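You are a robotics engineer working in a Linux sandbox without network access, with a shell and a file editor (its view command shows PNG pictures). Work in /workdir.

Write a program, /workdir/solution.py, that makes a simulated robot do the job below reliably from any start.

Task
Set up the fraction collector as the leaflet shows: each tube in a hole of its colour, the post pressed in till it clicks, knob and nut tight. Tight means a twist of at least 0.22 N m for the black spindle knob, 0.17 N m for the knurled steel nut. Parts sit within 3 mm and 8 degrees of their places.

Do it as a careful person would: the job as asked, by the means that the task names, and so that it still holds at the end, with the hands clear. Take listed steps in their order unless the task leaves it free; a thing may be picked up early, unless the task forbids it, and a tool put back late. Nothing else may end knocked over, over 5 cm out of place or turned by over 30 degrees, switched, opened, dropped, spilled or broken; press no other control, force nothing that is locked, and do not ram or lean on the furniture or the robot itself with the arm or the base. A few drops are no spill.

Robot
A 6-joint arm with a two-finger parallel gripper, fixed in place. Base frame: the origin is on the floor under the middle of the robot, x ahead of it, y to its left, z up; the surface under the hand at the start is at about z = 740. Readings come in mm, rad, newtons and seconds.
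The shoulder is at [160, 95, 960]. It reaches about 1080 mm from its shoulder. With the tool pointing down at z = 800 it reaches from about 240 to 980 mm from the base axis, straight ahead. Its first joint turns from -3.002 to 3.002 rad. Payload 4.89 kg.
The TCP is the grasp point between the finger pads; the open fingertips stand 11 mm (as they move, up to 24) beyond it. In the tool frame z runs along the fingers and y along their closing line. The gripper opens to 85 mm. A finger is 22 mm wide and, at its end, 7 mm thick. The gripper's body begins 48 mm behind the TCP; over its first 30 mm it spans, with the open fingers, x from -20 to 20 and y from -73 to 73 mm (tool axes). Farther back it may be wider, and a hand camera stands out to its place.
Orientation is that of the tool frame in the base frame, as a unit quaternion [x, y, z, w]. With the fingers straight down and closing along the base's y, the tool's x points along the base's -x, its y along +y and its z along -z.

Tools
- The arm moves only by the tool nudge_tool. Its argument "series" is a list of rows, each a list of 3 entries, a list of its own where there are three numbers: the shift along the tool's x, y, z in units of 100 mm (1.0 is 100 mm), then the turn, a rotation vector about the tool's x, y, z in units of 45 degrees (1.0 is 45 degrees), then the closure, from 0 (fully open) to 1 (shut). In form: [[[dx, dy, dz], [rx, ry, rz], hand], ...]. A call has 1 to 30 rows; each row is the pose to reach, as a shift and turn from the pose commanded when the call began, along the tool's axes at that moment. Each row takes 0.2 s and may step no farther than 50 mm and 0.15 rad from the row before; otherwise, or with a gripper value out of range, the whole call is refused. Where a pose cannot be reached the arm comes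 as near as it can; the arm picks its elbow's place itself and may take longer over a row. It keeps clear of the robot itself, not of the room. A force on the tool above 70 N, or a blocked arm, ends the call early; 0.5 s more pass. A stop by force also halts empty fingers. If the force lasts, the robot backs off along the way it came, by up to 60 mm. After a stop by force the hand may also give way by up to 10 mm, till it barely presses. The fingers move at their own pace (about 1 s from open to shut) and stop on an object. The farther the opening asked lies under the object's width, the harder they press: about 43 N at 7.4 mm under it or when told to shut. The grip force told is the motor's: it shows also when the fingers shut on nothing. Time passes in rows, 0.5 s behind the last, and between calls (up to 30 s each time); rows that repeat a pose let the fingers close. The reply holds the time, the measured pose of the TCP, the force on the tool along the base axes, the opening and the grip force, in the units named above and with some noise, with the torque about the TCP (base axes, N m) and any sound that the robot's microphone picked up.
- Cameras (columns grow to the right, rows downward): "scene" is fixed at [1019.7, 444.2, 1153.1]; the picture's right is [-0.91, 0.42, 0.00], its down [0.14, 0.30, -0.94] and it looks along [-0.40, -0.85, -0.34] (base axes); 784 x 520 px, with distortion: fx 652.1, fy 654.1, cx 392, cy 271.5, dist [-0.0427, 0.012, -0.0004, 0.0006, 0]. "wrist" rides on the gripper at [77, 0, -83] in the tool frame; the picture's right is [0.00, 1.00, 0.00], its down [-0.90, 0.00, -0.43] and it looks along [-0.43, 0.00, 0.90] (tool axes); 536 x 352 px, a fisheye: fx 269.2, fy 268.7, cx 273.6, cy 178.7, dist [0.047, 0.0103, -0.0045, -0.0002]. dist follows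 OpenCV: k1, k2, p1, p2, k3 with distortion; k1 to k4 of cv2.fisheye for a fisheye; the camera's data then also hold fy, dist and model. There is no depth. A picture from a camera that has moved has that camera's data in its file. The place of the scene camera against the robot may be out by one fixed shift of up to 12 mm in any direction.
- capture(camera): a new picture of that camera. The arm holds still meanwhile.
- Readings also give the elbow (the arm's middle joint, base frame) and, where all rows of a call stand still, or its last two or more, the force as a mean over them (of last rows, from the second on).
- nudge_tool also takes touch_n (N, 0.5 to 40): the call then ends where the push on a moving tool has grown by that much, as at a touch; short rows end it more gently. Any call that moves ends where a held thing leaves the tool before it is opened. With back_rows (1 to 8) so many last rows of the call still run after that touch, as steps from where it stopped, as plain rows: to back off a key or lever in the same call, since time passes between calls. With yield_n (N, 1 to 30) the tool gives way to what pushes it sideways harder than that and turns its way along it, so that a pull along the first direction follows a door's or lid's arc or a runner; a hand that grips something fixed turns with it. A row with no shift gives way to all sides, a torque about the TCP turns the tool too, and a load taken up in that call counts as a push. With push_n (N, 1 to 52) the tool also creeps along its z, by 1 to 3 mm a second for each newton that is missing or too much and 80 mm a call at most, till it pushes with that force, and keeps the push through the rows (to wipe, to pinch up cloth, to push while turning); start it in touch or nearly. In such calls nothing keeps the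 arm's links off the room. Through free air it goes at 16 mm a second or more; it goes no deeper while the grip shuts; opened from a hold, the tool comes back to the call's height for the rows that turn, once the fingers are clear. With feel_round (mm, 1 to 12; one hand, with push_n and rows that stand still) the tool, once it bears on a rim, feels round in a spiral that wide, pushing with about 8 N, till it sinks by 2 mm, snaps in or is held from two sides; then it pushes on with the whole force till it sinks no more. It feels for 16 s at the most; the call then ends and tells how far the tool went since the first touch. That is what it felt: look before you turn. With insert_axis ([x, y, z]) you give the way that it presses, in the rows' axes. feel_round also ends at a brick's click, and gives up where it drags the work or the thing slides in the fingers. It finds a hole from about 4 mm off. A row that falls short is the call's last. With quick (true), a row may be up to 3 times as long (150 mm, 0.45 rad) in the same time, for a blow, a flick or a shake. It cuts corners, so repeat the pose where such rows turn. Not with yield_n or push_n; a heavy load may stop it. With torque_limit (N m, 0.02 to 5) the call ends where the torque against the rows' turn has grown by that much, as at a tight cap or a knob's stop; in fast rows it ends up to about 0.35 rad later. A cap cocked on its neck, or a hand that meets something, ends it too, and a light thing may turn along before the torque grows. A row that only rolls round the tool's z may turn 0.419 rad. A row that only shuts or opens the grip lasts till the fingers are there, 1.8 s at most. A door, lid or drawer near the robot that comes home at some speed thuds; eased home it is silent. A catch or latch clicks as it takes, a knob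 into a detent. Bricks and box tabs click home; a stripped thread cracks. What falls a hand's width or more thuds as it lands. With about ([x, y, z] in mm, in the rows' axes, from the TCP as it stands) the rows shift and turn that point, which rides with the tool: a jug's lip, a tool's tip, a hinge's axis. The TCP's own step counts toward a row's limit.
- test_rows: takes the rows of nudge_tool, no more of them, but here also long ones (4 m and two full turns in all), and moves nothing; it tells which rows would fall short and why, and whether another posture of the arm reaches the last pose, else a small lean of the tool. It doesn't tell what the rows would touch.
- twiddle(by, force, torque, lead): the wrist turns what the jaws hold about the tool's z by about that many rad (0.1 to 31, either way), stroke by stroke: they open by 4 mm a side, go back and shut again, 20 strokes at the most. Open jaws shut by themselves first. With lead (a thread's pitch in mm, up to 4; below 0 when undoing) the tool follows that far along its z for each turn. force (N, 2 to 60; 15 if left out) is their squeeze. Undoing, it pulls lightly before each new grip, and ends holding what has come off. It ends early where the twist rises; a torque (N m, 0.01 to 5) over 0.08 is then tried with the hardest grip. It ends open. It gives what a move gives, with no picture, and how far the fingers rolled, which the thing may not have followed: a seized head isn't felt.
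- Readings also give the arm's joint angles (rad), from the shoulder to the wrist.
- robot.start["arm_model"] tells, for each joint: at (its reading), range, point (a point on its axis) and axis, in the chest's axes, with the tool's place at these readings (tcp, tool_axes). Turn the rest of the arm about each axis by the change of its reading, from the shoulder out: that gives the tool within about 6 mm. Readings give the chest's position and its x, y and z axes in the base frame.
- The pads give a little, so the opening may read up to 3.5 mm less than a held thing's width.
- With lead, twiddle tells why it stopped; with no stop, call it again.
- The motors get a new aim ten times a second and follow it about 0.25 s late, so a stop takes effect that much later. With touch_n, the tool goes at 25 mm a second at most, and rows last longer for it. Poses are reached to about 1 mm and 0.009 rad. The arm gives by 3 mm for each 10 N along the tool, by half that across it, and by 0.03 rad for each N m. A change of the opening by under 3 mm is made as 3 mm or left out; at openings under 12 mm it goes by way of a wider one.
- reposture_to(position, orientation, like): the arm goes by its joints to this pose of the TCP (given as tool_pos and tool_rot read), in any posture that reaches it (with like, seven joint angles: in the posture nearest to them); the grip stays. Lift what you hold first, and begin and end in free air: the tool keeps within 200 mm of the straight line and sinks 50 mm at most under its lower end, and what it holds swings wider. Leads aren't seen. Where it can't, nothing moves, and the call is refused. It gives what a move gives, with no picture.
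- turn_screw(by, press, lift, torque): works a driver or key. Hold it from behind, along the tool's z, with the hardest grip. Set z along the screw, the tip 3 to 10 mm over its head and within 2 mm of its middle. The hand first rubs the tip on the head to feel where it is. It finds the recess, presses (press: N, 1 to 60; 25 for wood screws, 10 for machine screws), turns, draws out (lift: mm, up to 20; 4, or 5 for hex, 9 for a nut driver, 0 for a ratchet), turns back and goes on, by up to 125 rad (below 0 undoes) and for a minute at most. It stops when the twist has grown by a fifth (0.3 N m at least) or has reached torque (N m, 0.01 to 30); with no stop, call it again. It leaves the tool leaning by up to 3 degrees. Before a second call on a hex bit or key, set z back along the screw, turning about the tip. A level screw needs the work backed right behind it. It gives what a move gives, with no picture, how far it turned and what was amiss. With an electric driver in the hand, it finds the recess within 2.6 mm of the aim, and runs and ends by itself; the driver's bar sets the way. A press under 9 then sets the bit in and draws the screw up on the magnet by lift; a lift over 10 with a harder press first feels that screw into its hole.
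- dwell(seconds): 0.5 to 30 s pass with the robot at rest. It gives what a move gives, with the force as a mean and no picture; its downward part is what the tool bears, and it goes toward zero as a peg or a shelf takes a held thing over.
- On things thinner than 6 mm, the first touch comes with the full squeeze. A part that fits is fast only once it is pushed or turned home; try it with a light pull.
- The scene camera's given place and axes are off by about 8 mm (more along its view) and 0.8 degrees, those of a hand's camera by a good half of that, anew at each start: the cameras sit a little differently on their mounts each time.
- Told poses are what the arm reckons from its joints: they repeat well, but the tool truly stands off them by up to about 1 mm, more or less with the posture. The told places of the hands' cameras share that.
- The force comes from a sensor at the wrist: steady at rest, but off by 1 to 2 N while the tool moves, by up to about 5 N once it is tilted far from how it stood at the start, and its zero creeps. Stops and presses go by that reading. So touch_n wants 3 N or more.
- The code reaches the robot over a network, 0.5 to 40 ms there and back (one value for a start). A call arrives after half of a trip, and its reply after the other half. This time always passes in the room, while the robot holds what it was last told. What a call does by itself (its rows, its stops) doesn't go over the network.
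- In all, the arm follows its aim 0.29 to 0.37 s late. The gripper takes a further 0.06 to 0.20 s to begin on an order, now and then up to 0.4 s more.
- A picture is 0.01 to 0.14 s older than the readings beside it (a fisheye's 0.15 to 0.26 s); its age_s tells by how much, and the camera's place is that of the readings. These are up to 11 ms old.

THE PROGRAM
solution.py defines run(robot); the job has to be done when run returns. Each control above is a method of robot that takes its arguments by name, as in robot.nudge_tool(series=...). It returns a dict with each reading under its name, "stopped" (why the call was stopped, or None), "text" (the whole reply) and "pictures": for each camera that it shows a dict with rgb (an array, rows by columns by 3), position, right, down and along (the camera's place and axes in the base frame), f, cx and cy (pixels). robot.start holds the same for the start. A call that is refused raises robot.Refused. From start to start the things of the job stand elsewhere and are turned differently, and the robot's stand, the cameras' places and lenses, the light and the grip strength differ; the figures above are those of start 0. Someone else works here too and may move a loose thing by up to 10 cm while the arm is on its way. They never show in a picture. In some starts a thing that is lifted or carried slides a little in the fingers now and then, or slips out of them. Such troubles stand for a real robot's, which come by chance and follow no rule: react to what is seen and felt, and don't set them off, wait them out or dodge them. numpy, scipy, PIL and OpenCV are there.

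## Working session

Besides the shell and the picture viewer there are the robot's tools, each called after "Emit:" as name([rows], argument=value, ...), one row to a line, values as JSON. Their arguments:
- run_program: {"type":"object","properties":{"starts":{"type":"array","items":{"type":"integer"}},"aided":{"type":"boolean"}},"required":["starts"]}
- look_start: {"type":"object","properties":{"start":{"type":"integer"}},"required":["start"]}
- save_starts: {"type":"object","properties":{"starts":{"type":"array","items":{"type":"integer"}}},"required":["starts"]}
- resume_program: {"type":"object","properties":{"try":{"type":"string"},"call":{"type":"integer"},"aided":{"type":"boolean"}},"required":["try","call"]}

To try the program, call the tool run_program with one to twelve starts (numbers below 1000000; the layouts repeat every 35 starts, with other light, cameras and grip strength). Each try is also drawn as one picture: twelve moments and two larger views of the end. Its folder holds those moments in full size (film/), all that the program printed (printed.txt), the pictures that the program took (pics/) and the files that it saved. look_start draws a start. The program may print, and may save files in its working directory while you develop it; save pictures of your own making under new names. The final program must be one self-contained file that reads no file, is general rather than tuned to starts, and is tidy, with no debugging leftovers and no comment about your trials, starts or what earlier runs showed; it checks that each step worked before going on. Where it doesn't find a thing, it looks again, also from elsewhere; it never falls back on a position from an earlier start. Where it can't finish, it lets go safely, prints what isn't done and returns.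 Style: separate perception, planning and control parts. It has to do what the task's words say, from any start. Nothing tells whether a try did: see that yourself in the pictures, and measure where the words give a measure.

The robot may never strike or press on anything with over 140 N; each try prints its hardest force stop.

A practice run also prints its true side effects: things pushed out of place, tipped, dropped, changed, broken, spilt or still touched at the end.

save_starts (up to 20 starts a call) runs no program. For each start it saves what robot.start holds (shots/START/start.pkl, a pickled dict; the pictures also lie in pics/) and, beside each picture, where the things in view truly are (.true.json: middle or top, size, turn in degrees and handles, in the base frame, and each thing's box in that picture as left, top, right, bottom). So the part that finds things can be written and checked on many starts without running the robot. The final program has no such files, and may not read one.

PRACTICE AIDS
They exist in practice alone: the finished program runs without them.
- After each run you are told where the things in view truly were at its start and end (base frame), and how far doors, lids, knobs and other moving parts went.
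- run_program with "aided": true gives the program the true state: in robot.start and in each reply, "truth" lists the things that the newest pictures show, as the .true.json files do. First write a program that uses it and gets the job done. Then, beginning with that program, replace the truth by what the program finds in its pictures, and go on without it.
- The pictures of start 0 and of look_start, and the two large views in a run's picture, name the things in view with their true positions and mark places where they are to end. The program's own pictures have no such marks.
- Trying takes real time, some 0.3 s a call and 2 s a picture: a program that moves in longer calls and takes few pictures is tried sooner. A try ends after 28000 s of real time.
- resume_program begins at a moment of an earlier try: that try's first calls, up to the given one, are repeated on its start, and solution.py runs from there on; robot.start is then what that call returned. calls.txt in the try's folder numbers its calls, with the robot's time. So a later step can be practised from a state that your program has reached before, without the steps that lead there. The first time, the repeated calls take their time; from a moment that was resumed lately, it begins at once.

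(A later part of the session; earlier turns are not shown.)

Emit:
run_program(starts=[350,351,353,355,356,358,359,360,362,363,364,365])

```text
start 350: the program ran to its end; ended at 1130 s after 388 calls; force stops 0; side effects: none; picture: runs/031_start350/film.png
truly, at the start (base frame, mm): collector drive middle [655.0, -414.0, 802.0], turned -135.0 degrees; silver turntable middle [793.0, -239.0, 758.0], turned -138.0 degrees; black tube disc middle [396.0, -592.0, 750.0], turned -36.0 degrees; red collection tube middle [1013.0, -346.0, 775.0], turned -49.0 degrees; red collection tube middle [502.0, -272.0, 775.0], turned 9.0 degrees; green collection tube middle [1006.0, -200.0, 775.0], turned 166.0 degrees; green collection tube middle [492.0, -466.0, 775.0], turned 161.0 degrees; green collection tube middle [850.0, -426.0, 775.0], turned 140.0 degrees; yellow collection tube middle [604.0, -666.0, 775.0], turned 21.0 degrees; blue collection tube middle [863.0, -41.0, 775.0], turned -175.0 degrees; blue collection tube middle [561.0, -311.0, 775.0], turned 165.0 degrees; orange drip arm middle [391.0, -395.0, 746.0], turned 22.0 degrees; purple drop counter middle [750.0, -92.0, 752.0], turned -115.0 degrees; steel drip cup middle [639.0, 17.0, 765.0], turned -89.0 degrees; black spindle knob middle [789.0, -475.0, 751.0], turned -127.0 degrees; square post middle [909.0, -180.0, 802.0], turned -135.0 degrees
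truly, at the end (base frame, mm): collector drive middle [655.0, -414.0, 802.0], turned -135.0 degrees; silver turntable middle [672.0, -402.0, 814.0], turned -149.0 degrees; black tube disc middle [672.0, -403.0, 842.0], turned -135.0 degrees; red collection tube middle [712.0, -444.0, 835.0], turned -168.0 degrees; red collection tube middle [672.0, -460.0, 835.0], turned 5.0 degrees; green collection tube middle [671.0, -344.0, 835.0], turned 122.0 degrees; green collection tube middle [712.0, -362.0, 835.0], turned 178.0 degrees; green collection tube middle [730.0, -403.0, 835.0], turned 91.0 degrees; yellow collection tube middle [630.0, -362.0, 835.0], turned 41.0 degrees; blue collection tube middle [630.0, -443.0, 835.0], turned 156.0 degrees; blue collection tube middle [613.0, -403.0, 835.0], turned 130.0 degrees; orange drip arm middle [651.0, -481.0, 890.0], turned -135.0 degrees; purple drop counter middle [672.0, -461.0, 898.0], turned -144.0 degrees; steel drip cup middle [672.0, -461.0, 915.0], turned -128.0 degrees; black spindle knob middle [672.0, -403.0, 863.0], turned -172.0 degrees; square post middle [630.0, -502.0, 848.0], turned -135.0 degrees
All is set up.

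start 351: the program ran to its end; ended at 1132 s after 389 calls; force stops 0; side effects: none; picture: runs/031_start351/film.png
truly, at the start (base frame, mm): collector drive middle [486.0, 443.0, 802.0], turned -45.0 degrees; silver turntable middle [271.0, 522.0, 758.0], turned -133.0 degrees; black tube disc middle [573.0, 116.0, 750.0], turned -167.0 degrees; red collection tube middle [274.0, 716.0, 775.0], turned 135.0 degrees; red collection tube middle [583.0, 515.0, 775.0], turned 55.0 degrees; green collection tube middle [372.0, 590.0, 775.0], turned -174.0 degrees; green collection tube middle [909.0, 410.0, 775.0], turned -116.0 degrees; green collection tube middle [472.0, 805.0, 775.0], turned -84.0 degrees; yellow collection tube middle [828.0, 405.0, 775.0], turned 121.0 degrees; blue collection tube middle [268.0, 770.0, 775.0], turned 39.0 degrees; blue collection tube middle [398.0, 270.0, 775.0], turned -43.0 degrees; orange drip arm middle [297.0, 341.0, 746.0], turned -103.0 degrees; purple drop counter middle [168.0, 728.0, 752.0], turned -140.0 degrees; steel drip cup middle [100.0, 643.0, 765.0], turned -132.0 degrees; black spindle knob middle [342.0, 218.0, 751.0], turned 4.0 degrees; square post middle [166.0, 590.0, 802.0], turned -48.0 degrees
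truly, at the end (base frame, mm): collector drive middle [486.0, 443.0, 802.0], turned -45.0 degrees; silver turntable middle [474.0, 459.0, 814.0], turned -148.0 degrees; black tube disc middle [474.0, 460.0, 842.0], turned -45.0 degrees; red collection tube middle [515.0, 501.0, 835.0], turned 140.0 degrees; red collection tube middle [532.0, 459.0, 835.0], turned 55.0 degrees; green collection tube middle [474.0, 517.0, 835.0], turned 145.0 degrees; green collection tube middle [415.0, 459.0, 835.0], turned -59.0 degrees; green collection tube middle [432.0, 500.0, 835.0], turned -4.0 degrees; yellow collection tube middle [433.0, 419.0, 835.0], turned -174.0 degrees; blue collection tube middle [515.0, 419.0, 835.0], turned 7.0 degrees; blue collection tube middle [473.0, 402.0, 835.0], turned -67.0 degrees; orange drip arm middle [552.0, 439.0, 890.0], turned -45.0 degrees; purple drop counter middle [531.0, 460.0, 898.0], turned -177.0 degrees; steel drip cup middle [532.0, 460.0, 915.0], turned -175.0 degrees; black spindle knob middle [474.0, 460.0, 863.0], turned -24.0 degrees; square post middle [574.0, 418.0, 848.0], turned -45.0 degrees
All is set up.

start 353: the program ran to its end; ended at 1175 s after 404 calls; force stops 0; side effects: none; picture: runs/031_start353/film.png
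truly, at the start (base frame, mm): collector drive middle [415.0, 655.0, 802.0], turned -45.0 degrees; silver turntable middle [234.0, 778.0, 758.0], turned -45.0 degrees; black tube disc middle [484.0, 349.0, 750.0], turned -148.0 degrees; red collection tube middle [-15.0, 715.0, 775.0], turned -123.0 degrees; red collection tube middle [810.0, 550.0, 775.0], turned -43.0 degrees; green collection tube middle [57.0, 759.0, 775.0], turned -153.0 degrees; green collection tube middle [713.0, 435.0, 775.0], turned -132.0 degrees; green collection tube middle [327.0, 574.0, 775.0], turned 161.0 degrees; yellow collection tube middle [721.0, 582.0, 775.0], turned -96.0 degrees; blue collection tube middle [73.0, 910.0, 775.0], turned -138.0 degrees; blue collection tube middle [488.0, 757.0, 775.0], turned -124.0 degrees; orange drip arm middle [112.0, 549.0, 746.0], turned 41.0 degrees; purple drop counter middle [185.0, 672.0, 752.0], turned 100.0 degrees; steel drip cup middle [185.0, 993.0, 765.0], turned 94.0 degrees; black spindle knob middle [68.0, 669.0, 751.0], turned -154.0 degrees; square post middle [181.0, 909.0, 802.0], turned -45.0 degrees
truly, at the end (base frame, mm): collector drive middle [415.0, 655.0, 802.0], turned -45.0 degrees; silver turntable middle [403.0, 672.0, 814.0], turned -59.0 degrees; black tube disc middle [403.0, 672.0, 842.0], turned -45.0 degrees; red collection tube middle [444.0, 714.0, 835.0], turned -142.0 degrees; red collection tube middle [461.0, 672.0, 835.0], turned -20.0 degrees; green collection tube middle [363.0, 714.0, 835.0], turned -178.0 degrees; green collection tube middle [345.0, 671.0, 835.0], turned -98.0 degrees; green collection tube middle [403.0, 730.0, 835.0], turned 116.0 degrees; yellow collection tube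 middle [363.0, 631.0, 835.0], turned -73.0 degrees; blue collection tube middle [445.0, 631.0, 835.0], turned -169.0 degrees; blue collection tube middle [404.0, 613.0, 835.0], turned -171.0 degrees; orange drip arm middle [481.0, 651.0, 890.0], turned -45.0 degrees; purple drop counter middle [461.0, 671.0, 898.0], turned 79.0 degrees; steel drip cup middle [461.0, 671.0, 915.0], turned 71.0 degrees; black spindle knob middle [403.0, 672.0, 863.0], turned 161.0 degrees; square post middle [503.0, 630.0, 848.0], turned -45.0 degrees
All is set up.

start 355: the program ran to its end; ended at 1134 s after 393 calls; force stops 0; side effects: none; picture: runs/031_start355/film.png
truly, at the start (base frame, mm): collector drive middle [514.0, -556.0, 802.0], turned -135.0 degrees; silver turntable middle [605.0, -351.0, 758.0], turned -127.0 degrees; black tube disc middle [333.0, -679.0, 750.0], turned -155.0 degrees; red collection tube middle [485.0, -258.0, 775.0], turned 160.0 degrees; red collection tube middle [213.0, -561.0, 775.0], turned 120.0 degrees; green collection tube middle [551.0, -146.0, 775.0], turned -176.0 degrees; green collection tube middle [575.0, -664.0, 775.0], turned -52.0 degrees; green collection tube middle [796.0, -490.0, 775.0], turned 66.0 degrees; yellow collection tube middle [351.0, -927.0, 775.0], turned -91.0 degrees; blue collection tube middle [744.0, -373.0, 775.0], turned -28.0 degrees; blue collection tube middle [298.0, -437.0, 775.0], turned 67.0 degrees; orange drip arm middle [411.0, -474.0, 746.0], turned -143.0 degrees; purple drop counter middle [810.0, -333.0, 752.0], turned 110.0 degrees; steel drip cup middle [711.0, -182.0, 765.0], turned 70.0 degrees; black spindle knob middle [433.0, -379.0, 751.0],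 turned 56.0 degrees; square post middle [767.0, -321.0, 802.0], turned -135.0 degrees
truly, at the end (base frame, mm): collector drive middle [514.0, -556.0, 802.0], turned -135.0 degrees; silver turntable middle [531.0, -545.0, 814.0], turned -144.0 degrees; black tube disc middle [530.0, -545.0, 842.0], turned -135.0 degrees; red collection tube middle [572.0, -586.0, 835.0], turned 173.0 degrees; red collection tube middle [531.0, -602.0, 835.0], turned 143.0 degrees; green collection tube middle [531.0, -486.0, 835.0], turned -176.0 degrees; green collection tube middle [589.0, -545.0, 835.0], turned -75.0 degrees; green collection tube middle [571.0, -504.0, 835.0], turned 56.0 degrees; yellow collection tube middle [490.0, -504.0, 835.0], turned -53.0 degrees; blue collection tube middle [490.0, -586.0, 835.0], turned -8.0 degrees; blue collection tube middle [472.0, -545.0, 835.0], turned 61.0 degrees; orange drip arm middle [510.0, -623.0, 890.0], turned -135.0 degrees; purple drop counter middle [530.0, -603.0, 898.0], turned 83.0 degrees; steel drip cup middle [530.0, -603.0, 915.0], turned 34.0 degrees; black spindle knob middle [530.0, -544.0, 863.0], turned 23.0 degrees; square post middle [489.0, -644.0, 848.0], turned -135.0 degrees
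All is set up.

start 356: the program ran to its end; ended at 1730 s after 612 calls; force stops 0; side effects: none; picture: runs/031_start356/film.png
truly, at the start (base frame, mm): collector drive middle [657.0, 70.0, 802.0], turned -90.0 degrees; silver turntable middle [603.0, 271.0, 758.0], turned -90.0 degrees; black tube disc middle [570.0, -213.0, 750.0], turned -84.0 degrees; red collection tube middle [492.0, 362.0, 775.0], turned 130.0 degrees; red collection tube middle [683.0, -231.0, 775.0], turned 20.0 degrees; green collection tube middle [445.0, 248.0, 775.0], turned 29.0 degrees; green collection tube middle [795.0, -65.0, 775.0], turned -30.0 degrees; green collection tube middle [717.0, 277.0, 775.0], turned 86.0 degrees; yellow collection tube middle [675.0, -341.0, 775.0], turned -139.0 degrees; blue collection tube middle [728.0, 431.0, 775.0], turned -161.0 degrees; blue collection tube middle [474.0, 17.0, 775.0], turned 36.0 degrees; orange drip arm middle [479.0, 118.0, 746.0], turned -6.0 degrees; purple drop counter middle [457.0, 448.0, 752.0], turned 117.0 degrees; steel drip cup middle [743.0, 496.0, 765.0], turned -26.0 degrees; black spindle knob middle [380.0, 186.0, 751.0], turned -36.0 degrees; square post middle [667.0, 439.0, 802.0], turned -95.0 degrees
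truly, at the end (base frame, mm): collector drive middle [656.0, 70.0, 802.0], turned -90.0 degrees; silver turntable middle [660.0, 90.0, 814.0], turned -107.0 degrees; black tube disc middle [660.0, 90.0, 842.0], turned -90.0 degrees; red collection tube middle [719.0, 90.0, 835.0], turned 112.0 degrees; red collection tube middle [701.0, 49.0, 835.0], turned 45.0 degrees; green collection tube middle [660.0, 149.0, 835.0], turned 10.0 degrees; green collection tube middle [620.0, 132.0, 835.0], turned 4.0 degrees; green collection tube middle [701.0, 130.0, 835.0], turned 45.0 degrees; yellow collection tube middle [602.0, 91.0, 835.0], turned -100.0 degrees; blue collection tube middle [660.0, 32.0, 835.0], turned 169.0 degrees; blue collection tube middle [620.0, 49.0, 835.0], turned 8.0 degrees; orange drip arm middle [701.0, 20.0, 890.0], turned -90.0 degrees; purple drop counter middle [702.0, 48.0, 898.0], turned 74.0 degrees; steel drip cup middle [758.0, 558.0, 765.0], turned -5.0 degrees; black spindle knob middle [660.0, 90.0, 863.0], turned -86.0 degrees; square post middle [701.0, -10.0, 848.0], turned -90.0 degrees
Trouble: the drip cup was not found.
Trouble: the drip cup was not found.
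Trouble: the drip cup was not found.
Trouble: the drip cup was not found.
Trouble: the drip cup was not found.
Trouble: the drip cup could not be fitted.
Not done: drip cup

start 358: the program ran to its end; ended at 1176 s after 426 calls; force stops 0; side effects: none; picture: runs/031_start358/film.png
truly, at the start (base frame, mm): collector drive middle [514.0, -556.0, 802.0], turned -135.0 degrees; silver turntable middle [626.0, -388.0, 758.0], turned -135.0 degrees; black tube disc middle [235.0, -628.0, 750.0], turned -58.0 degrees; red collection tube middle [500.0, -286.0, 775.0], turned -81.0 degrees; red collection tube middle [449.0, -898.0, 775.0], turned 72.0 degrees; green collection tube middle [777.0, -481.0, 775.0], turned 108.0 degrees; green collection tube middle [394.0, -720.0, 775.0], turned -73.0 degrees; green collection tube middle [850.0, -371.0, 775.0], turned 142.0 degrees; yellow collection tube middle [299.0, -811.0, 775.0], turned -29.0 degrees; blue collection tube middle [882.0, -337.0, 775.0], turned 178.0 degrees; blue collection tube middle [480.0, -722.0, 779.0], turned -135.0 degrees; orange drip arm middle [310.0, -487.0, 746.0], turned -98.0 degrees; purple drop counter middle [830.0, -258.0, 752.0], turned 2.0 degrees; steel drip cup middle [406.0, -312.0, 765.0], turned -17.0 degrees; black spindle knob middle [411.0, -403.0, 751.0], turned 86.0 degrees; square post middle [699.0, -246.0, 802.0], turned -148.0 degrees
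truly, at the end (base frame, mm): collector drive middle [514.0, -556.0, 802.0], turned -135.0 degrees; silver turntable middle [531.0, -544.0, 814.0], turned -154.0 degrees; black tube disc middle [530.0, -544.0, 842.0], turned -135.0 degrees; red collection tube middle [572.0, -586.0, 835.0], turned -67.0 degrees; red collection tube middle [531.0, -602.0, 835.0], turned -101.0 degrees; green collection tube middle [589.0, -544.0, 835.0], turned 66.0 degrees; green collection tube middle [572.0, -504.0, 835.0], turned -53.0 degrees; green collection tube middle [531.0, -487.0, 835.0], turned 151.0 degrees; yellow collection tube middle [490.0, -504.0, 835.0], turned -5.0 degrees; blue collection tube middle [490.0, -586.0, 835.0], turned 116.0 degrees; blue collection tube middle [473.0, -545.0, 835.0], turned -143.0 degrees; orange drip arm middle [510.0, -623.0, 890.0], turned -135.0 degrees; purple drop counter middle [531.0, -602.0, 898.0], turned -35.0 degrees; steel drip cup middle [530.0, -602.0, 915.0], turned -27.0 degrees; black spindle knob middle [531.0, -544.0, 863.0], turned 59.0 degrees; square post middle [489.0, -644.0, 848.0], turned -135.0 degrees
Trouble: the turntable slipped out of the fingers.
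All is set up.

start 359: the program ran to its end; ended at 1118 s after 399 calls; force stops 0; side effects: none; picture: runs/031_start359/film.png
truly, at the start (base frame, mm): collector drive middle [780.0, 164.0, 802.0], turned 178.0 degrees; silver turntable middle [710.0, 380.0, 758.0], turned -94.0 degrees; black tube disc middle [699.0, -150.0, 750.0], turned -117.0 degrees; red collection tube middle [828.0, 595.0, 775.0], turned 52.0 degrees; red collection tube middle [963.0, -72.0, 775.0], turned 133.0 degrees; green collection tube middle [645.0, 251.0, 775.0], turned 1.0 degrees; green collection tube middle [886.0, 45.0, 775.0], turned -86.0 degrees; green collection tube middle [907.0, 451.0, 775.0], turned 14.0 degrees; yellow collection tube middle [1033.0, -81.0, 775.0], turned -110.0 degrees; blue collection tube middle [762.0, 579.0, 775.0], turned -63.0 degrees; blue collection tube middle [747.0, 6.0, 775.0], turned 97.0 degrees; orange drip arm middle [606.0, 101.0, 746.0], turned 80.0 degrees; purple drop counter middle [580.0, 341.0, 752.0], turned -26.0 degrees; steel drip cup middle [591.0, 208.0, 765.0], turned 64.0 degrees; black spindle knob middle [584.0, 408.0, 751.0], turned -79.0 degrees; square post middle [792.0, 510.0, 802.0], turned -89.0 degrees
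truly, at the end (base frame, mm): collector drive middle [780.0, 164.0, 802.0], turned 178.0 degrees; silver turntable middle [800.0, 160.0, 814.0], turned -112.0 degrees; black tube disc middle [800.0, 160.0, 842.0], turned 178.0 degrees; red collection tube middle [798.0, 103.0, 835.0], turned 143.0 degrees; red collection tube middle [758.0, 120.0, 835.0], turned 58.0 degrees; green collection tube middle [857.0, 158.0, 835.0], turned 4.0 degrees; green collection tube middle [840.0, 117.0, 835.0], turned -35.0 degrees; green collection tube middle [843.0, 199.0, 835.0], turned -75.0 degrees; yellow collection tube middle [802.0, 218.0, 835.0], turned -163.0 degrees; blue collection tube middle [743.0, 162.0, 835.0], turned -105.0 degrees; blue collection tube middle [760.0, 203.0, 835.0], turned 113.0 degrees; orange drip arm middle [729.0, 122.0, 890.0], turned 178.0 degrees; purple drop counter middle [757.0, 121.0, 898.0], turned -50.0 degrees; steel drip cup middle [758.0, 121.0, 915.0], turned 54.0 degrees; black spindle knob middle [800.0, 160.0, 863.0], turned -134.0 degrees; square post middle [699.0, 122.0, 848.0], turned -92.0 degrees
All is set up.

start 360: the program ran to its end; ended at 1169 s after 392 calls; force stops 0; side effects: none; picture: runs/031_start360/film.png
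truly, at the start (base frame, mm): collector drive middle [657.0, 170.0, 802.0], turned -90.0 degrees; silver turntable middle [624.0, 383.0, 758.0], turned -86.0 degrees; black tube disc middle [447.0, 18.0, 750.0], turned -14.0 degrees; red collection tube middle [675.0, 15.0, 775.0], turned 63.0 degrees; red collection tube middle [501.0, -181.0, 775.0], turned -125.0 degrees; green collection tube middle [793.0, 517.0, 775.0], turned 152.0 degrees; green collection tube middle [670.0, -253.0, 775.0], turned 97.0 degrees; green collection tube middle [334.0, 233.0, 775.0], turned -157.0 degrees; yellow collection tube middle [797.0, -106.0, 775.0], turned -96.0 degrees; blue collection tube middle [385.0, 456.0, 775.0], turned -178.0 degrees; blue collection tube middle [907.0, -82.0, 775.0], turned 2.0 degrees; orange drip arm middle [419.0, 153.0, 746.0], turned 0.0 degrees; purple drop counter middle [500.0, 499.0, 752.0], turned 104.0 degrees; steel drip cup middle [712.0, 609.0, 765.0], turned -82.0 degrees; black spindle knob middle [462.0, 298.0, 751.0], turned 71.0 degrees; square post middle [676.0, 517.0, 802.0], turned -100.0 degrees
truly, at the end (base frame, mm): collector drive middle [656.0, 170.0, 802.0], turned -90.0 degrees; silver turntable middle [660.0, 190.0, 814.0], turned -103.0 degrees; black tube disc middle [660.0, 190.0, 842.0], turned -90.0 degrees; red collection tube middle [701.0, 149.0, 835.0], turned 75.0 degrees; red collection tube middle [717.0, 189.0, 835.0], turned -74.0 degrees; green collection tube middle [701.0, 230.0, 835.0], turned 91.0 degrees; green collection tube middle [619.0, 230.0, 835.0], turned 142.0 degrees; green collection tube middle [661.0, 248.0, 835.0], turned -175.0 degrees; yellow collection tube middle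 [602.0, 190.0, 835.0], turned -61.0 degrees; blue collection tube middle [660.0, 132.0, 835.0], turned 140.0 degrees; blue collection tube middle [618.0, 149.0, 835.0], turned 7.0 degrees; orange drip arm middle [701.0, 120.0, 890.0], turned -90.0 degrees; purple drop counter middle [701.0, 149.0, 898.0], turned 69.0 degrees; steel drip cup middle [701.0, 149.0, 915.0], turned -112.0 degrees; black spindle knob middle [660.0, 190.0, 863.0], turned 23.0 degrees; square post middle [701.0, 90.0, 848.0], turned 180.0 degrees
All is set up.

start 362: the program ran to its end; ended at 1112 s after 406 calls; force stops 0; side effects: none; picture: runs/031_start362/film.png
truly, at the start (base frame, mm): collector drive middle [757.0, -230.0, 802.0], turned -90.0 degrees; silver turntable middle [713.0, -23.0, 758.0], turned -94.0 degrees; black tube disc middle [649.0, -452.0, 750.0], turned -93.0 degrees; red collection tube middle [534.0, 123.0, 775.0], turned -179.0 degrees; red collection tube middle [850.0, -618.0, 775.0], turned -49.0 degrees; green collection tube middle [940.0, 75.0, 775.0], turned 59.0 degrees; green collection tube middle [594.0, -158.0, 775.0], turned 74.0 degrees; green collection tube middle [567.0, -45.0, 775.0], turned -120.0 degrees; yellow collection tube middle [878.0, -220.0, 775.0], turned -76.0 degrees; blue collection tube middle [703.0, 217.0, 775.0], turned -132.0 degrees; blue collection tube middle [887.0, -147.0, 775.0], turned -20.0 degrees; orange drip arm middle [578.0, -279.0, 746.0], turned -141.0 degrees; purple drop counter middle [827.0, 159.0, 752.0], turned -143.0 degrees; steel drip cup middle [960.0, 157.0, 765.0], turned -54.0 degrees; black spindle knob middle [486.0, -170.0, 751.0], turned -112.0 degrees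; square post middle [771.0, 117.0, 802.0], turned -91.0 degrees
truly, at the end (base frame, mm): collector drive middle [756.0, -230.0, 802.0], turned -90.0 degrees; silver turntable middle [760.0, -210.0, 814.0], turned -109.0 degrees; black tube disc middle [760.0, -210.0, 842.0], turned -90.0 degrees; red collection tube middle [818.0, -210.0, 835.0], turned -164.0 degrees; red collection tube middle [801.0, -251.0, 835.0], turned -152.0 degrees; green collection tube middle [719.0, -169.0, 835.0], turned 84.0 degrees; green collection tube middle [801.0, -169.0, 835.0], turned 63.0 degrees; green collection tube middle [761.0, -152.0, 835.0], turned -127.0 degrees; yellow collection tube middle [702.0, -211.0, 835.0], turned -79.0 degrees; blue collection tube middle [760.0, -268.0, 835.0], turned -172.0 degrees; blue collection tube middle [718.0, -250.0, 835.0], turned -31.0 degrees; orange drip arm middle [801.0, -280.0, 890.0], turned -90.0 degrees; purple drop counter middle [801.0, -251.0, 898.0], turned -175.0 degrees; steel drip cup middle [800.0, -251.0, 915.0], turned -115.0 degrees; black spindle knob middle [760.0, -210.0, 863.0], turned -132.0 degrees; square post middle [801.0, -310.0, 848.0], turned -90.0 degrees
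All is set up.

start 363: the program ran to its end; ended at 1167 s after 408 calls; force stops 0; side effects: none; picture: runs/031_start363/film.png
truly, at the start (base frame, mm): collector drive middle [627.0, 302.0, 802.0], turned -45.0 degrees; silver turntable middle [454.0, 435.0, 758.0], turned -41.0 degrees; black tube disc middle [622.0, -13.0, 750.0], turned -150.0 degrees; red collection tube middle [340.0, 691.0, 775.0], turned 177.0 degrees; red collection tube middle [730.0, 382.0, 775.0], turned 82.0 degrees; green collection tube middle [618.0, 493.0, 775.0], turned 50.0 degrees; green collection tube middle [811.0, 151.0, 775.0], turned -148.0 degrees; green collection tube middle [577.0, 604.0, 775.0], turned 117.0 degrees; yellow collection tube middle [707.0, 160.0, 775.0], turned -177.0 degrees; blue collection tube middle [538.0, 675.0, 775.0], turned -28.0 degrees; blue collection tube middle [824.0, 3.0, 775.0], turned 44.0 degrees; orange drip arm middle [555.0, 135.0, 746.0], turned 78.0 degrees; purple drop counter middle [654.0, 455.0, 752.0], turned -18.0 degrees; steel drip cup middle [438.0, 221.0, 765.0], turned -131.0 degrees; black spindle knob middle [365.0, 350.0, 751.0], turned 4.0 degrees; square post middle [410.0, 614.0, 802.0], turned -40.0 degrees
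truly, at the end (base frame, mm): collector drive middle [627.0, 302.0, 802.0], turned -45.0 degrees; silver turntable middle [615.0, 319.0, 814.0], turned -58.0 degrees; black tube disc middle [615.0, 318.0, 842.0], turned -45.0 degrees; red collection tube middle [657.0, 360.0, 835.0], turned -175.0 degrees; red collection tube middle [673.0, 318.0, 835.0], turned 79.0 degrees; green collection tube middle [616.0, 377.0, 835.0], turned 32.0 degrees; green collection tube middle [557.0, 319.0, 835.0], turned -98.0 degrees; green collection tube middle [575.0, 359.0, 835.0], turned 102.0 degrees; yellow collection tube middle [574.0, 278.0, 835.0], turned -163.0 degrees; blue collection tube middle [656.0, 277.0, 835.0], turned -49.0 degrees; blue collection tube middle [615.0, 261.0, 835.0], turned 70.0 degrees; orange drip arm middle [693.0, 298.0, 890.0], turned -45.0 degrees; purple drop counter middle [673.0, 318.0, 898.0], turned -85.0 degrees; steel drip cup middle [673.0, 318.0, 915.0], turned -135.0 degrees; black spindle knob middle [615.0, 318.0, 863.0], turned -44.0 degrees; square post middle [715.0, 276.0, 848.0], turned -45.0 degrees
All is set up.

start 364: the program ran to its end; ended at 1227 s after 458 calls; force stops 0; side effects: none; picture: runs/031_start364/film.png
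truly, at the start (base frame, mm): collector drive middle [707.0, 170.0, 802.0], turned -90.0 degrees; silver turntable middle [677.0, 389.0, 758.0], turned -171.0 degrees; black tube disc middle [549.0, -92.0, 750.0], turned 101.0 degrees; red collection tube middle [847.0, 355.0, 775.0], turned 94.0 degrees; red collection tube middle [830.0, 106.0, 775.0], turned -170.0 degrees; green collection tube middle [872.0, 421.0, 775.0], turned 170.0 degrees; green collection tube middle [824.0, 180.0, 775.0], turned -174.0 degrees; green collection tube middle [407.0, 292.0, 775.0], turned 137.0 degrees; yellow collection tube middle [844.0, 32.0, 775.0], turned 32.0 degrees; blue collection tube middle [963.0, 423.0, 775.0], turned -49.0 degrees; blue collection tube middle [931.0, -202.0, 775.0], turned 77.0 degrees; orange drip arm middle [551.0, 53.0, 746.0], turned -142.0 degrees; purple drop counter middle [544.0, 332.0, 752.0], turned 61.0 degrees; steel drip cup middle [719.0, 580.0, 765.0], turned -17.0 degrees; black spindle knob middle [536.0, 142.0, 751.0], turned -168.0 degrees; square post middle [720.0, 515.0, 802.0], turned -90.0 degrees
truly, at the end (base frame, mm): collector drive middle [706.0, 170.0, 802.0], turned -90.0 degrees; silver turntable middle [710.0, 190.0, 814.0], turned 178.0 degrees; black tube disc middle [710.0, 190.0, 842.0], turned -90.0 degrees; red collection tube middle [767.0, 189.0, 835.0], turned 101.0 degrees; red collection tube middle [751.0, 148.0, 835.0], turned -165.0 degrees; green collection tube middle [711.0, 248.0, 835.0], turned 145.0 degrees; green collection tube middle [751.0, 230.0, 835.0], turned 146.0 degrees; green collection tube middle [670.0, 231.0, 835.0], turned 118.0 degrees; yellow collection tube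 middle [652.0, 190.0, 835.0], turned 48.0 degrees; blue collection tube middle [669.0, 150.0, 835.0], turned 43.0 degrees; blue collection tube middle [709.0, 131.0, 835.0], turned 102.0 degrees; orange drip arm middle [751.0, 120.0, 890.0], turned -90.0 degrees; purple drop counter middle [750.0, 148.0, 898.0], turned 43.0 degrees; steel drip cup middle [750.0, 148.0, 915.0], turned -47.0 degrees; black spindle knob middle [710.0, 190.0, 863.0], turned 159.0 degrees; square post middle [751.0, 90.0, 848.0], turned -90.0 degrees
Trouble: the turntable slipped out of the fingers.
Trouble: the drip cup slipped out of the fingers.
All is set up.

start 365: the program ran to its end; ended at 1281 s after 475 calls; force stops 0; side effects: none; picture: runs/031_start365/film.png
truly, at the start (base frame, mm): collector drive middle [627.0, 372.0, 802.0], turned -45.0 degrees; silver turntable middle [421.0, 481.0, 758.0], turned 130.0 degrees; black tube disc middle [755.0, 176.0, 750.0], turned -64.0 degrees; red collection tube middle [696.0, 479.0, 775.0], turned 52.0 degrees; red collection tube middle [915.0, 104.0, 775.0], turned 0.0 degrees; green collection tube middle [472.0, 586.0, 775.0], turned 124.0 degrees; green collection tube middle [971.0, 258.0, 775.0], turned -147.0 degrees; green collection tube middle [559.0, 699.0, 775.0], turned 76.0 degrees; yellow collection tube middle [932.0, 158.0, 775.0], turned -27.0 degrees; blue collection tube middle [611.0, 588.0, 775.0], turned -36.0 degrees; blue collection tube middle [617.0, 116.0, 775.0], turned 16.0 degrees; orange drip arm middle [520.0, 173.0, 746.0], turned 44.0 degrees; purple drop counter middle [316.0, 618.0, 752.0], turned 156.0 degrees; steel drip cup middle [408.0, 299.0, 765.0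], turned 105.0 degrees; black spindle knob middle [539.0, 272.0, 751.0], turned -148.0 degrees; square post middle [393.0, 626.0, 802.0], turned -45.0 degrees
truly, at the end (base frame, mm): collector drive middle [627.0, 372.0, 802.0], turned -45.0 degrees; silver turntable middle [615.0, 389.0, 814.0], turned 110.0 degrees; black tube disc middle [615.0, 389.0, 842.0], turned -45.0 degrees; red collection tube middle [673.0, 388.0, 835.0], turned 47.0 degrees; red collection tube middle [657.0, 430.0, 835.0], turned 51.0 degrees; green collection tube middle [615.0, 447.0, 835.0], turned 93.0 degrees; green collection tube middle [558.0, 389.0, 835.0], turned -80.0 degrees; green collection tube middle [574.0, 430.0, 835.0], turned 62.0 degrees; yellow collection tube middle [575.0, 348.0, 835.0], turned -3.0 degrees; blue collection tube middle [656.0, 347.0, 835.0], turned -43.0 degrees; blue collection tube middle [614.0, 331.0, 835.0], turned 21.0 degrees; orange drip arm middle [694.0, 369.0, 890.0], turned -46.0 degrees; purple drop counter middle [673.0, 389.0, 898.0], turned 63.0 degrees; steel drip cup middle [673.0, 390.0, 915.0], turned 97.0 degrees; black spindle knob middle [615.0, 389.0, 863.0], turned -128.0 degrees; square post middle [715.0, 347.0, 848.0], turned -45.0 degrees
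Trouble: the turntable slipped out of the fingers.
Trouble: the knob sat askew in the fingers.
All is set up.
```

```bash
cd /workdir && ls runs/031_start356 && ls runs/031_start356/pics | wc -l && ls runs/031_start356/pics | tail -8 && grep -n capture runs/031_start356/calls.txt | sed -n 85,140p | cut -c1-150; cat src/dev_hook.py
```

```text
calls.txt
film
film.png
pics
printed.txt
solution.py
442
652_wrist.json
652_wrist.png
654_wrist.json
654_wrist.png
657_wrist.json
657_wrist.png
659_wrist.json
659_wrist.png
274:274 750.2 s capture
280:280 766.3 s capture
282:282 769.7 s capture
286:286 775.8 s capture
296:296 788.8 s capture
298:298 791.9 s capture
300:300 795.4 s capture
306:306 808.8 s capture
308:308 812.2 s capture
310:310 814.7 s capture
314:314 820.9 s capture
317:317 824.3 s capture
319:319 850.6 s capture
321:321 853.7 s capture
327:327 893.5 s capture
333:333 906.2 s capture
335:335 909.8 s capture
341:341 923.8 s capture
343:343 926.2 s capture
347:347 930.8 s capture
368:368 1126.0 s capture
370:370 1131.2 s capture
372:372 1134.3 s capture
378:378 1149.8 s capture
380:380 1152.3 s capture
384:384 1157.3 s capture
387:387 1160.5 s capture
389:389 1164.8 s capture
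391:391 1167.8 s capture
393:393 1172.5 s capture
395:395 1176.4 s capture
397:397 1180.9 s capture
399:399 1183.8 s capture
401:401 1187.4 s capture
403:403 1191.2 s capture
405:405 1193.6 s capture
407:407 1197.2 s capture
409:409 1200.4 s capture
411:411 1206.3 s capture
413:413 1209.3 s capture
415:415 1212.9 s capture
417:417 1219.4 s capture
419:419 1222.5 s capture
421:421 1228.1 s capture
423:423 1231.2 s capture
425:425 1236.7 s capture
427:427 1241.8 s capture
430:430 1252.0 s capture
432:432 1254.7 s capture
434:434 1258.1 s capture
436:436 1268.5 s capture
438:438 1270.8 s capture
440:440 1273.2 s capture
442:442 1285.9 s capture
444:444 1292.3 s capture
446:446 1295.6 s capture


# ---- development only
import time, pickle, traceback
_log=open('log.txt','w');_n=[0]
np.set_printoptions(precision=1,suppress=True,linewidth=220)
def L(*a): print(*a,file=_log,flush=True)
def _ps(P): return '%.1f,%.1f,%.1f'%(P[0,3],P[1,3],P[2,3]-740)
def _tl(T): return _ps(T)+' h%.0f t%.1f'%(np.degrees(heading_of(T)),np.degrees(tilt_of(T)))
def _b(b): return 'None' if b is None else '%s(%s y%.1f%s)'%(b.part.name,_ps(b.pose),np.degrees(yaw_of(b.pose)),'' if lean_of(b.pose)<.02 else ' l%.0f'%np.degrees(lean_of(b.pose)))
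_STD=('mean force','t','tool_pos','tool_rot','ft_force','wrist_torque','grip_width','grip_force','joint angles','elbow',"joints allow a turn about the tool's z of",'chest position','chest axes')
def _extra(r): return [x for x in r['text'].split('\n') if x.split(':')[0] not in _STD and x.strip()]
_PARTS={p.name:p for p in [DRIVE,SPINDLE,POST_SOCKET,LEAFLET,DISC,*LOOSE_PARTS]}
def _wrap(cls,name,after=None,before=None):
    f=getattr(cls,name)
    def g(self,*a,**k):
        if before: before(self,*a,**k)
        t=time.process_time();r=f(self,*a,**k)
        if after: after(self,r,time.process_time()-t,*a,**k)
        return r
    setattr(cls,name,g)
_armed=[False];_rng=[None];_want=[False];DROP={}
class _Rob:
    def __init__(s,r): s.r=r;s.start=r.start;s.Refused=r.Refused;s.n=0
    def __getattr__(s,name):
        def f(**k):
            s.n+=1;cut=name=='nudge_tool' and _armed[0] and len(k)==1 and len(k['series'])>9
            if cut:
                n=_rng[0].integers(3,len(k['series'])-4);k['series']=[[a,b,c if i<n else max(0,c-0.3)] for i,(a,b,c) in enumerate(k['series'][:n+2])];_armed[0]=False;L('!! TESTDROP')
            r=getattr(s.r,name)(**k)
            if cut: r=dict(r,stopped='test drop')
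            if name!='capture':
                T=frame(r['tool_pos'],Rotation.from_quat(r['tool_rot']).as_rotvec());o={a:b for a,b in k.items() if a not in('series','insert_axis')}
                L('  .%d t%.0f %s n%d %s F%s Tz%.2f w%.1f/%.0f'%(s.n,r['t'],o or '',len(k.get('series',[])),_tl(T),np.array(r.get('mean force',r['ft_force'])),r['wrist_torque'][2],r['grip_width'],r['grip_force']),*_extra(r))
            return r
        return f
def _look(self,v,dt,*a,**k):
    _n[0]+=1;v.n=_n[0];p=dict(v.picture);ok,j=cv2.imencode('.png',p['rgb']);p['rgb']=j
    pickle.dump(dict(picture=p,tool=v.tool,w=self.arm.reading['grip_width'],mount=self.scene.camera.mount,cast=self.scene.camera.cast,table=self.scene.table,
        bodies=[(b.part.name,b.pose,b in self.scene.mounted) for b in self.scene.bodies],part=self.arm.part and self.arm.part.name,hold=self.arm.hold,hold0=_h[0]),open('v%03d.pkl'%_n[0],'wb'))
    L(' view',_n[0],_tl(v.tool))
_h=[None]
_wrap(Job,'look',_look,before=lambda s,*a,**k:_h.__setitem__(0,s.arm.first_hold))
_wrap(Job,'carry_out',before=lambda s,st:L('== STEP',st.part.name,'call',s.robot.n))
_wrap(Job,'survey',lambda s,r,dt:L('survey %.0fs table %.1f mount'%(dt,s.scene.table),s.scene.camera.mount*[1,1,1,1e3,1e3,1e3],*map(_b,s.scene.bodies)))
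_wrap(Scene,'search',lambda s,r,dt,p,v,*a,**k:L(' search',p.name,_b(r[1]),'%.2f'%r[0] if r[1] else '','%.0fs'%dt))
_wrap(Scene,'confirm',lambda s,r,dt,b,v,*a,**k:L(' confirm',[getattr(x,'n',0) for x in v],'%.2f'%r[0],_b(r[1]),'d',r[1].origin-b.origin))
_wrap(Scene,'held',lambda s,r,dt,b,v:L(' held %.2f'%r[0],'d',(r[1].origin-b.origin)@v.tool[:3,:3],'a%.1f'%np.degrees(angle_between(r[1].pose,b.pose))))
_wrap(Planner,'grasp',lambda s,r,dt,b,g,h:L(' grasp',_b(b),_tl(r.tool),'o%.0f'%r.opening,r.lean,'slack %.1f %.1fs'%(r.slack,dt)))
_wrap(Job,'insert',lambda s,r,dt,st,g,seat:L(' inserted',r,'err',s.arm.load.middle-s.arm.load.at(g.pose).middle,'aside %.1f'%s.view.aside(s.arm.load.middle,s.arm.load.middle-s.arm.load.at(g.pose).middle)),before=lambda s,st,g,seat:L(' insert seat',_tl(seat)))
_wrap(Scene,'first_sight',lambda s,r,dt,*a:L(' first_sight',r,s.camera.mount*[1,1,1,1e3,1e3,1e3]))
_wrap(Arm,'twist',lambda s,r,dt,t:L(' borne %.2f'%r))
_wrap(Job,'inspect',lambda s,r,dt,g:L(' inspected',_b(g),'->',_b(r or None)))
_wrap(Job,'set_down',before=lambda s,l:L(' set_down',l))
def _step(s,st):
    if _rng[0] is None: _rng[0]=np.random.default_rng(int(s.robot.start['pictures']['wrist']['rgb'].sum()))
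    _want[0]=_rng[0].random()<DROP.get(st.part.name,DROP.get('*',0))
def _took(s,r,dt,*a): _armed[0],_want[0]=_want[0],False
_wrap(Job,'carry_out',before=_step);_wrap(Job,'take',_took)
_co=Job.carry_out
def _carry(s,st):
    try: _co(s,st)
    except Trouble:
        if not DROP or st.part in (TURNTABLE,DISC,POST,ARM,COUNTER): raise
        print('SKIPPED',st.part.name);s.attempt(s.let_go)
Job.carry_out=_carry
_init=Trouble.__init__
def _tr(self,*a): L('!! TROUBLE',*a);_init(self,*a)
Trouble.__init__=_tr
def _attempt(self,action,*a):
    try: action(*a)
    except Exception as e:
        print(f"Trouble: {e}.")
        if not isinstance(e,Trouble): L('!! CRASH',traceback.format_exc())
        return False
    return True
Job.attempt=_attempt
def run(robot):
    try: Job(_Rob(robot)).run()
    except Exception: L(traceback.format_exc());print('CRASH',traceback.format_exc()[-100:])
```

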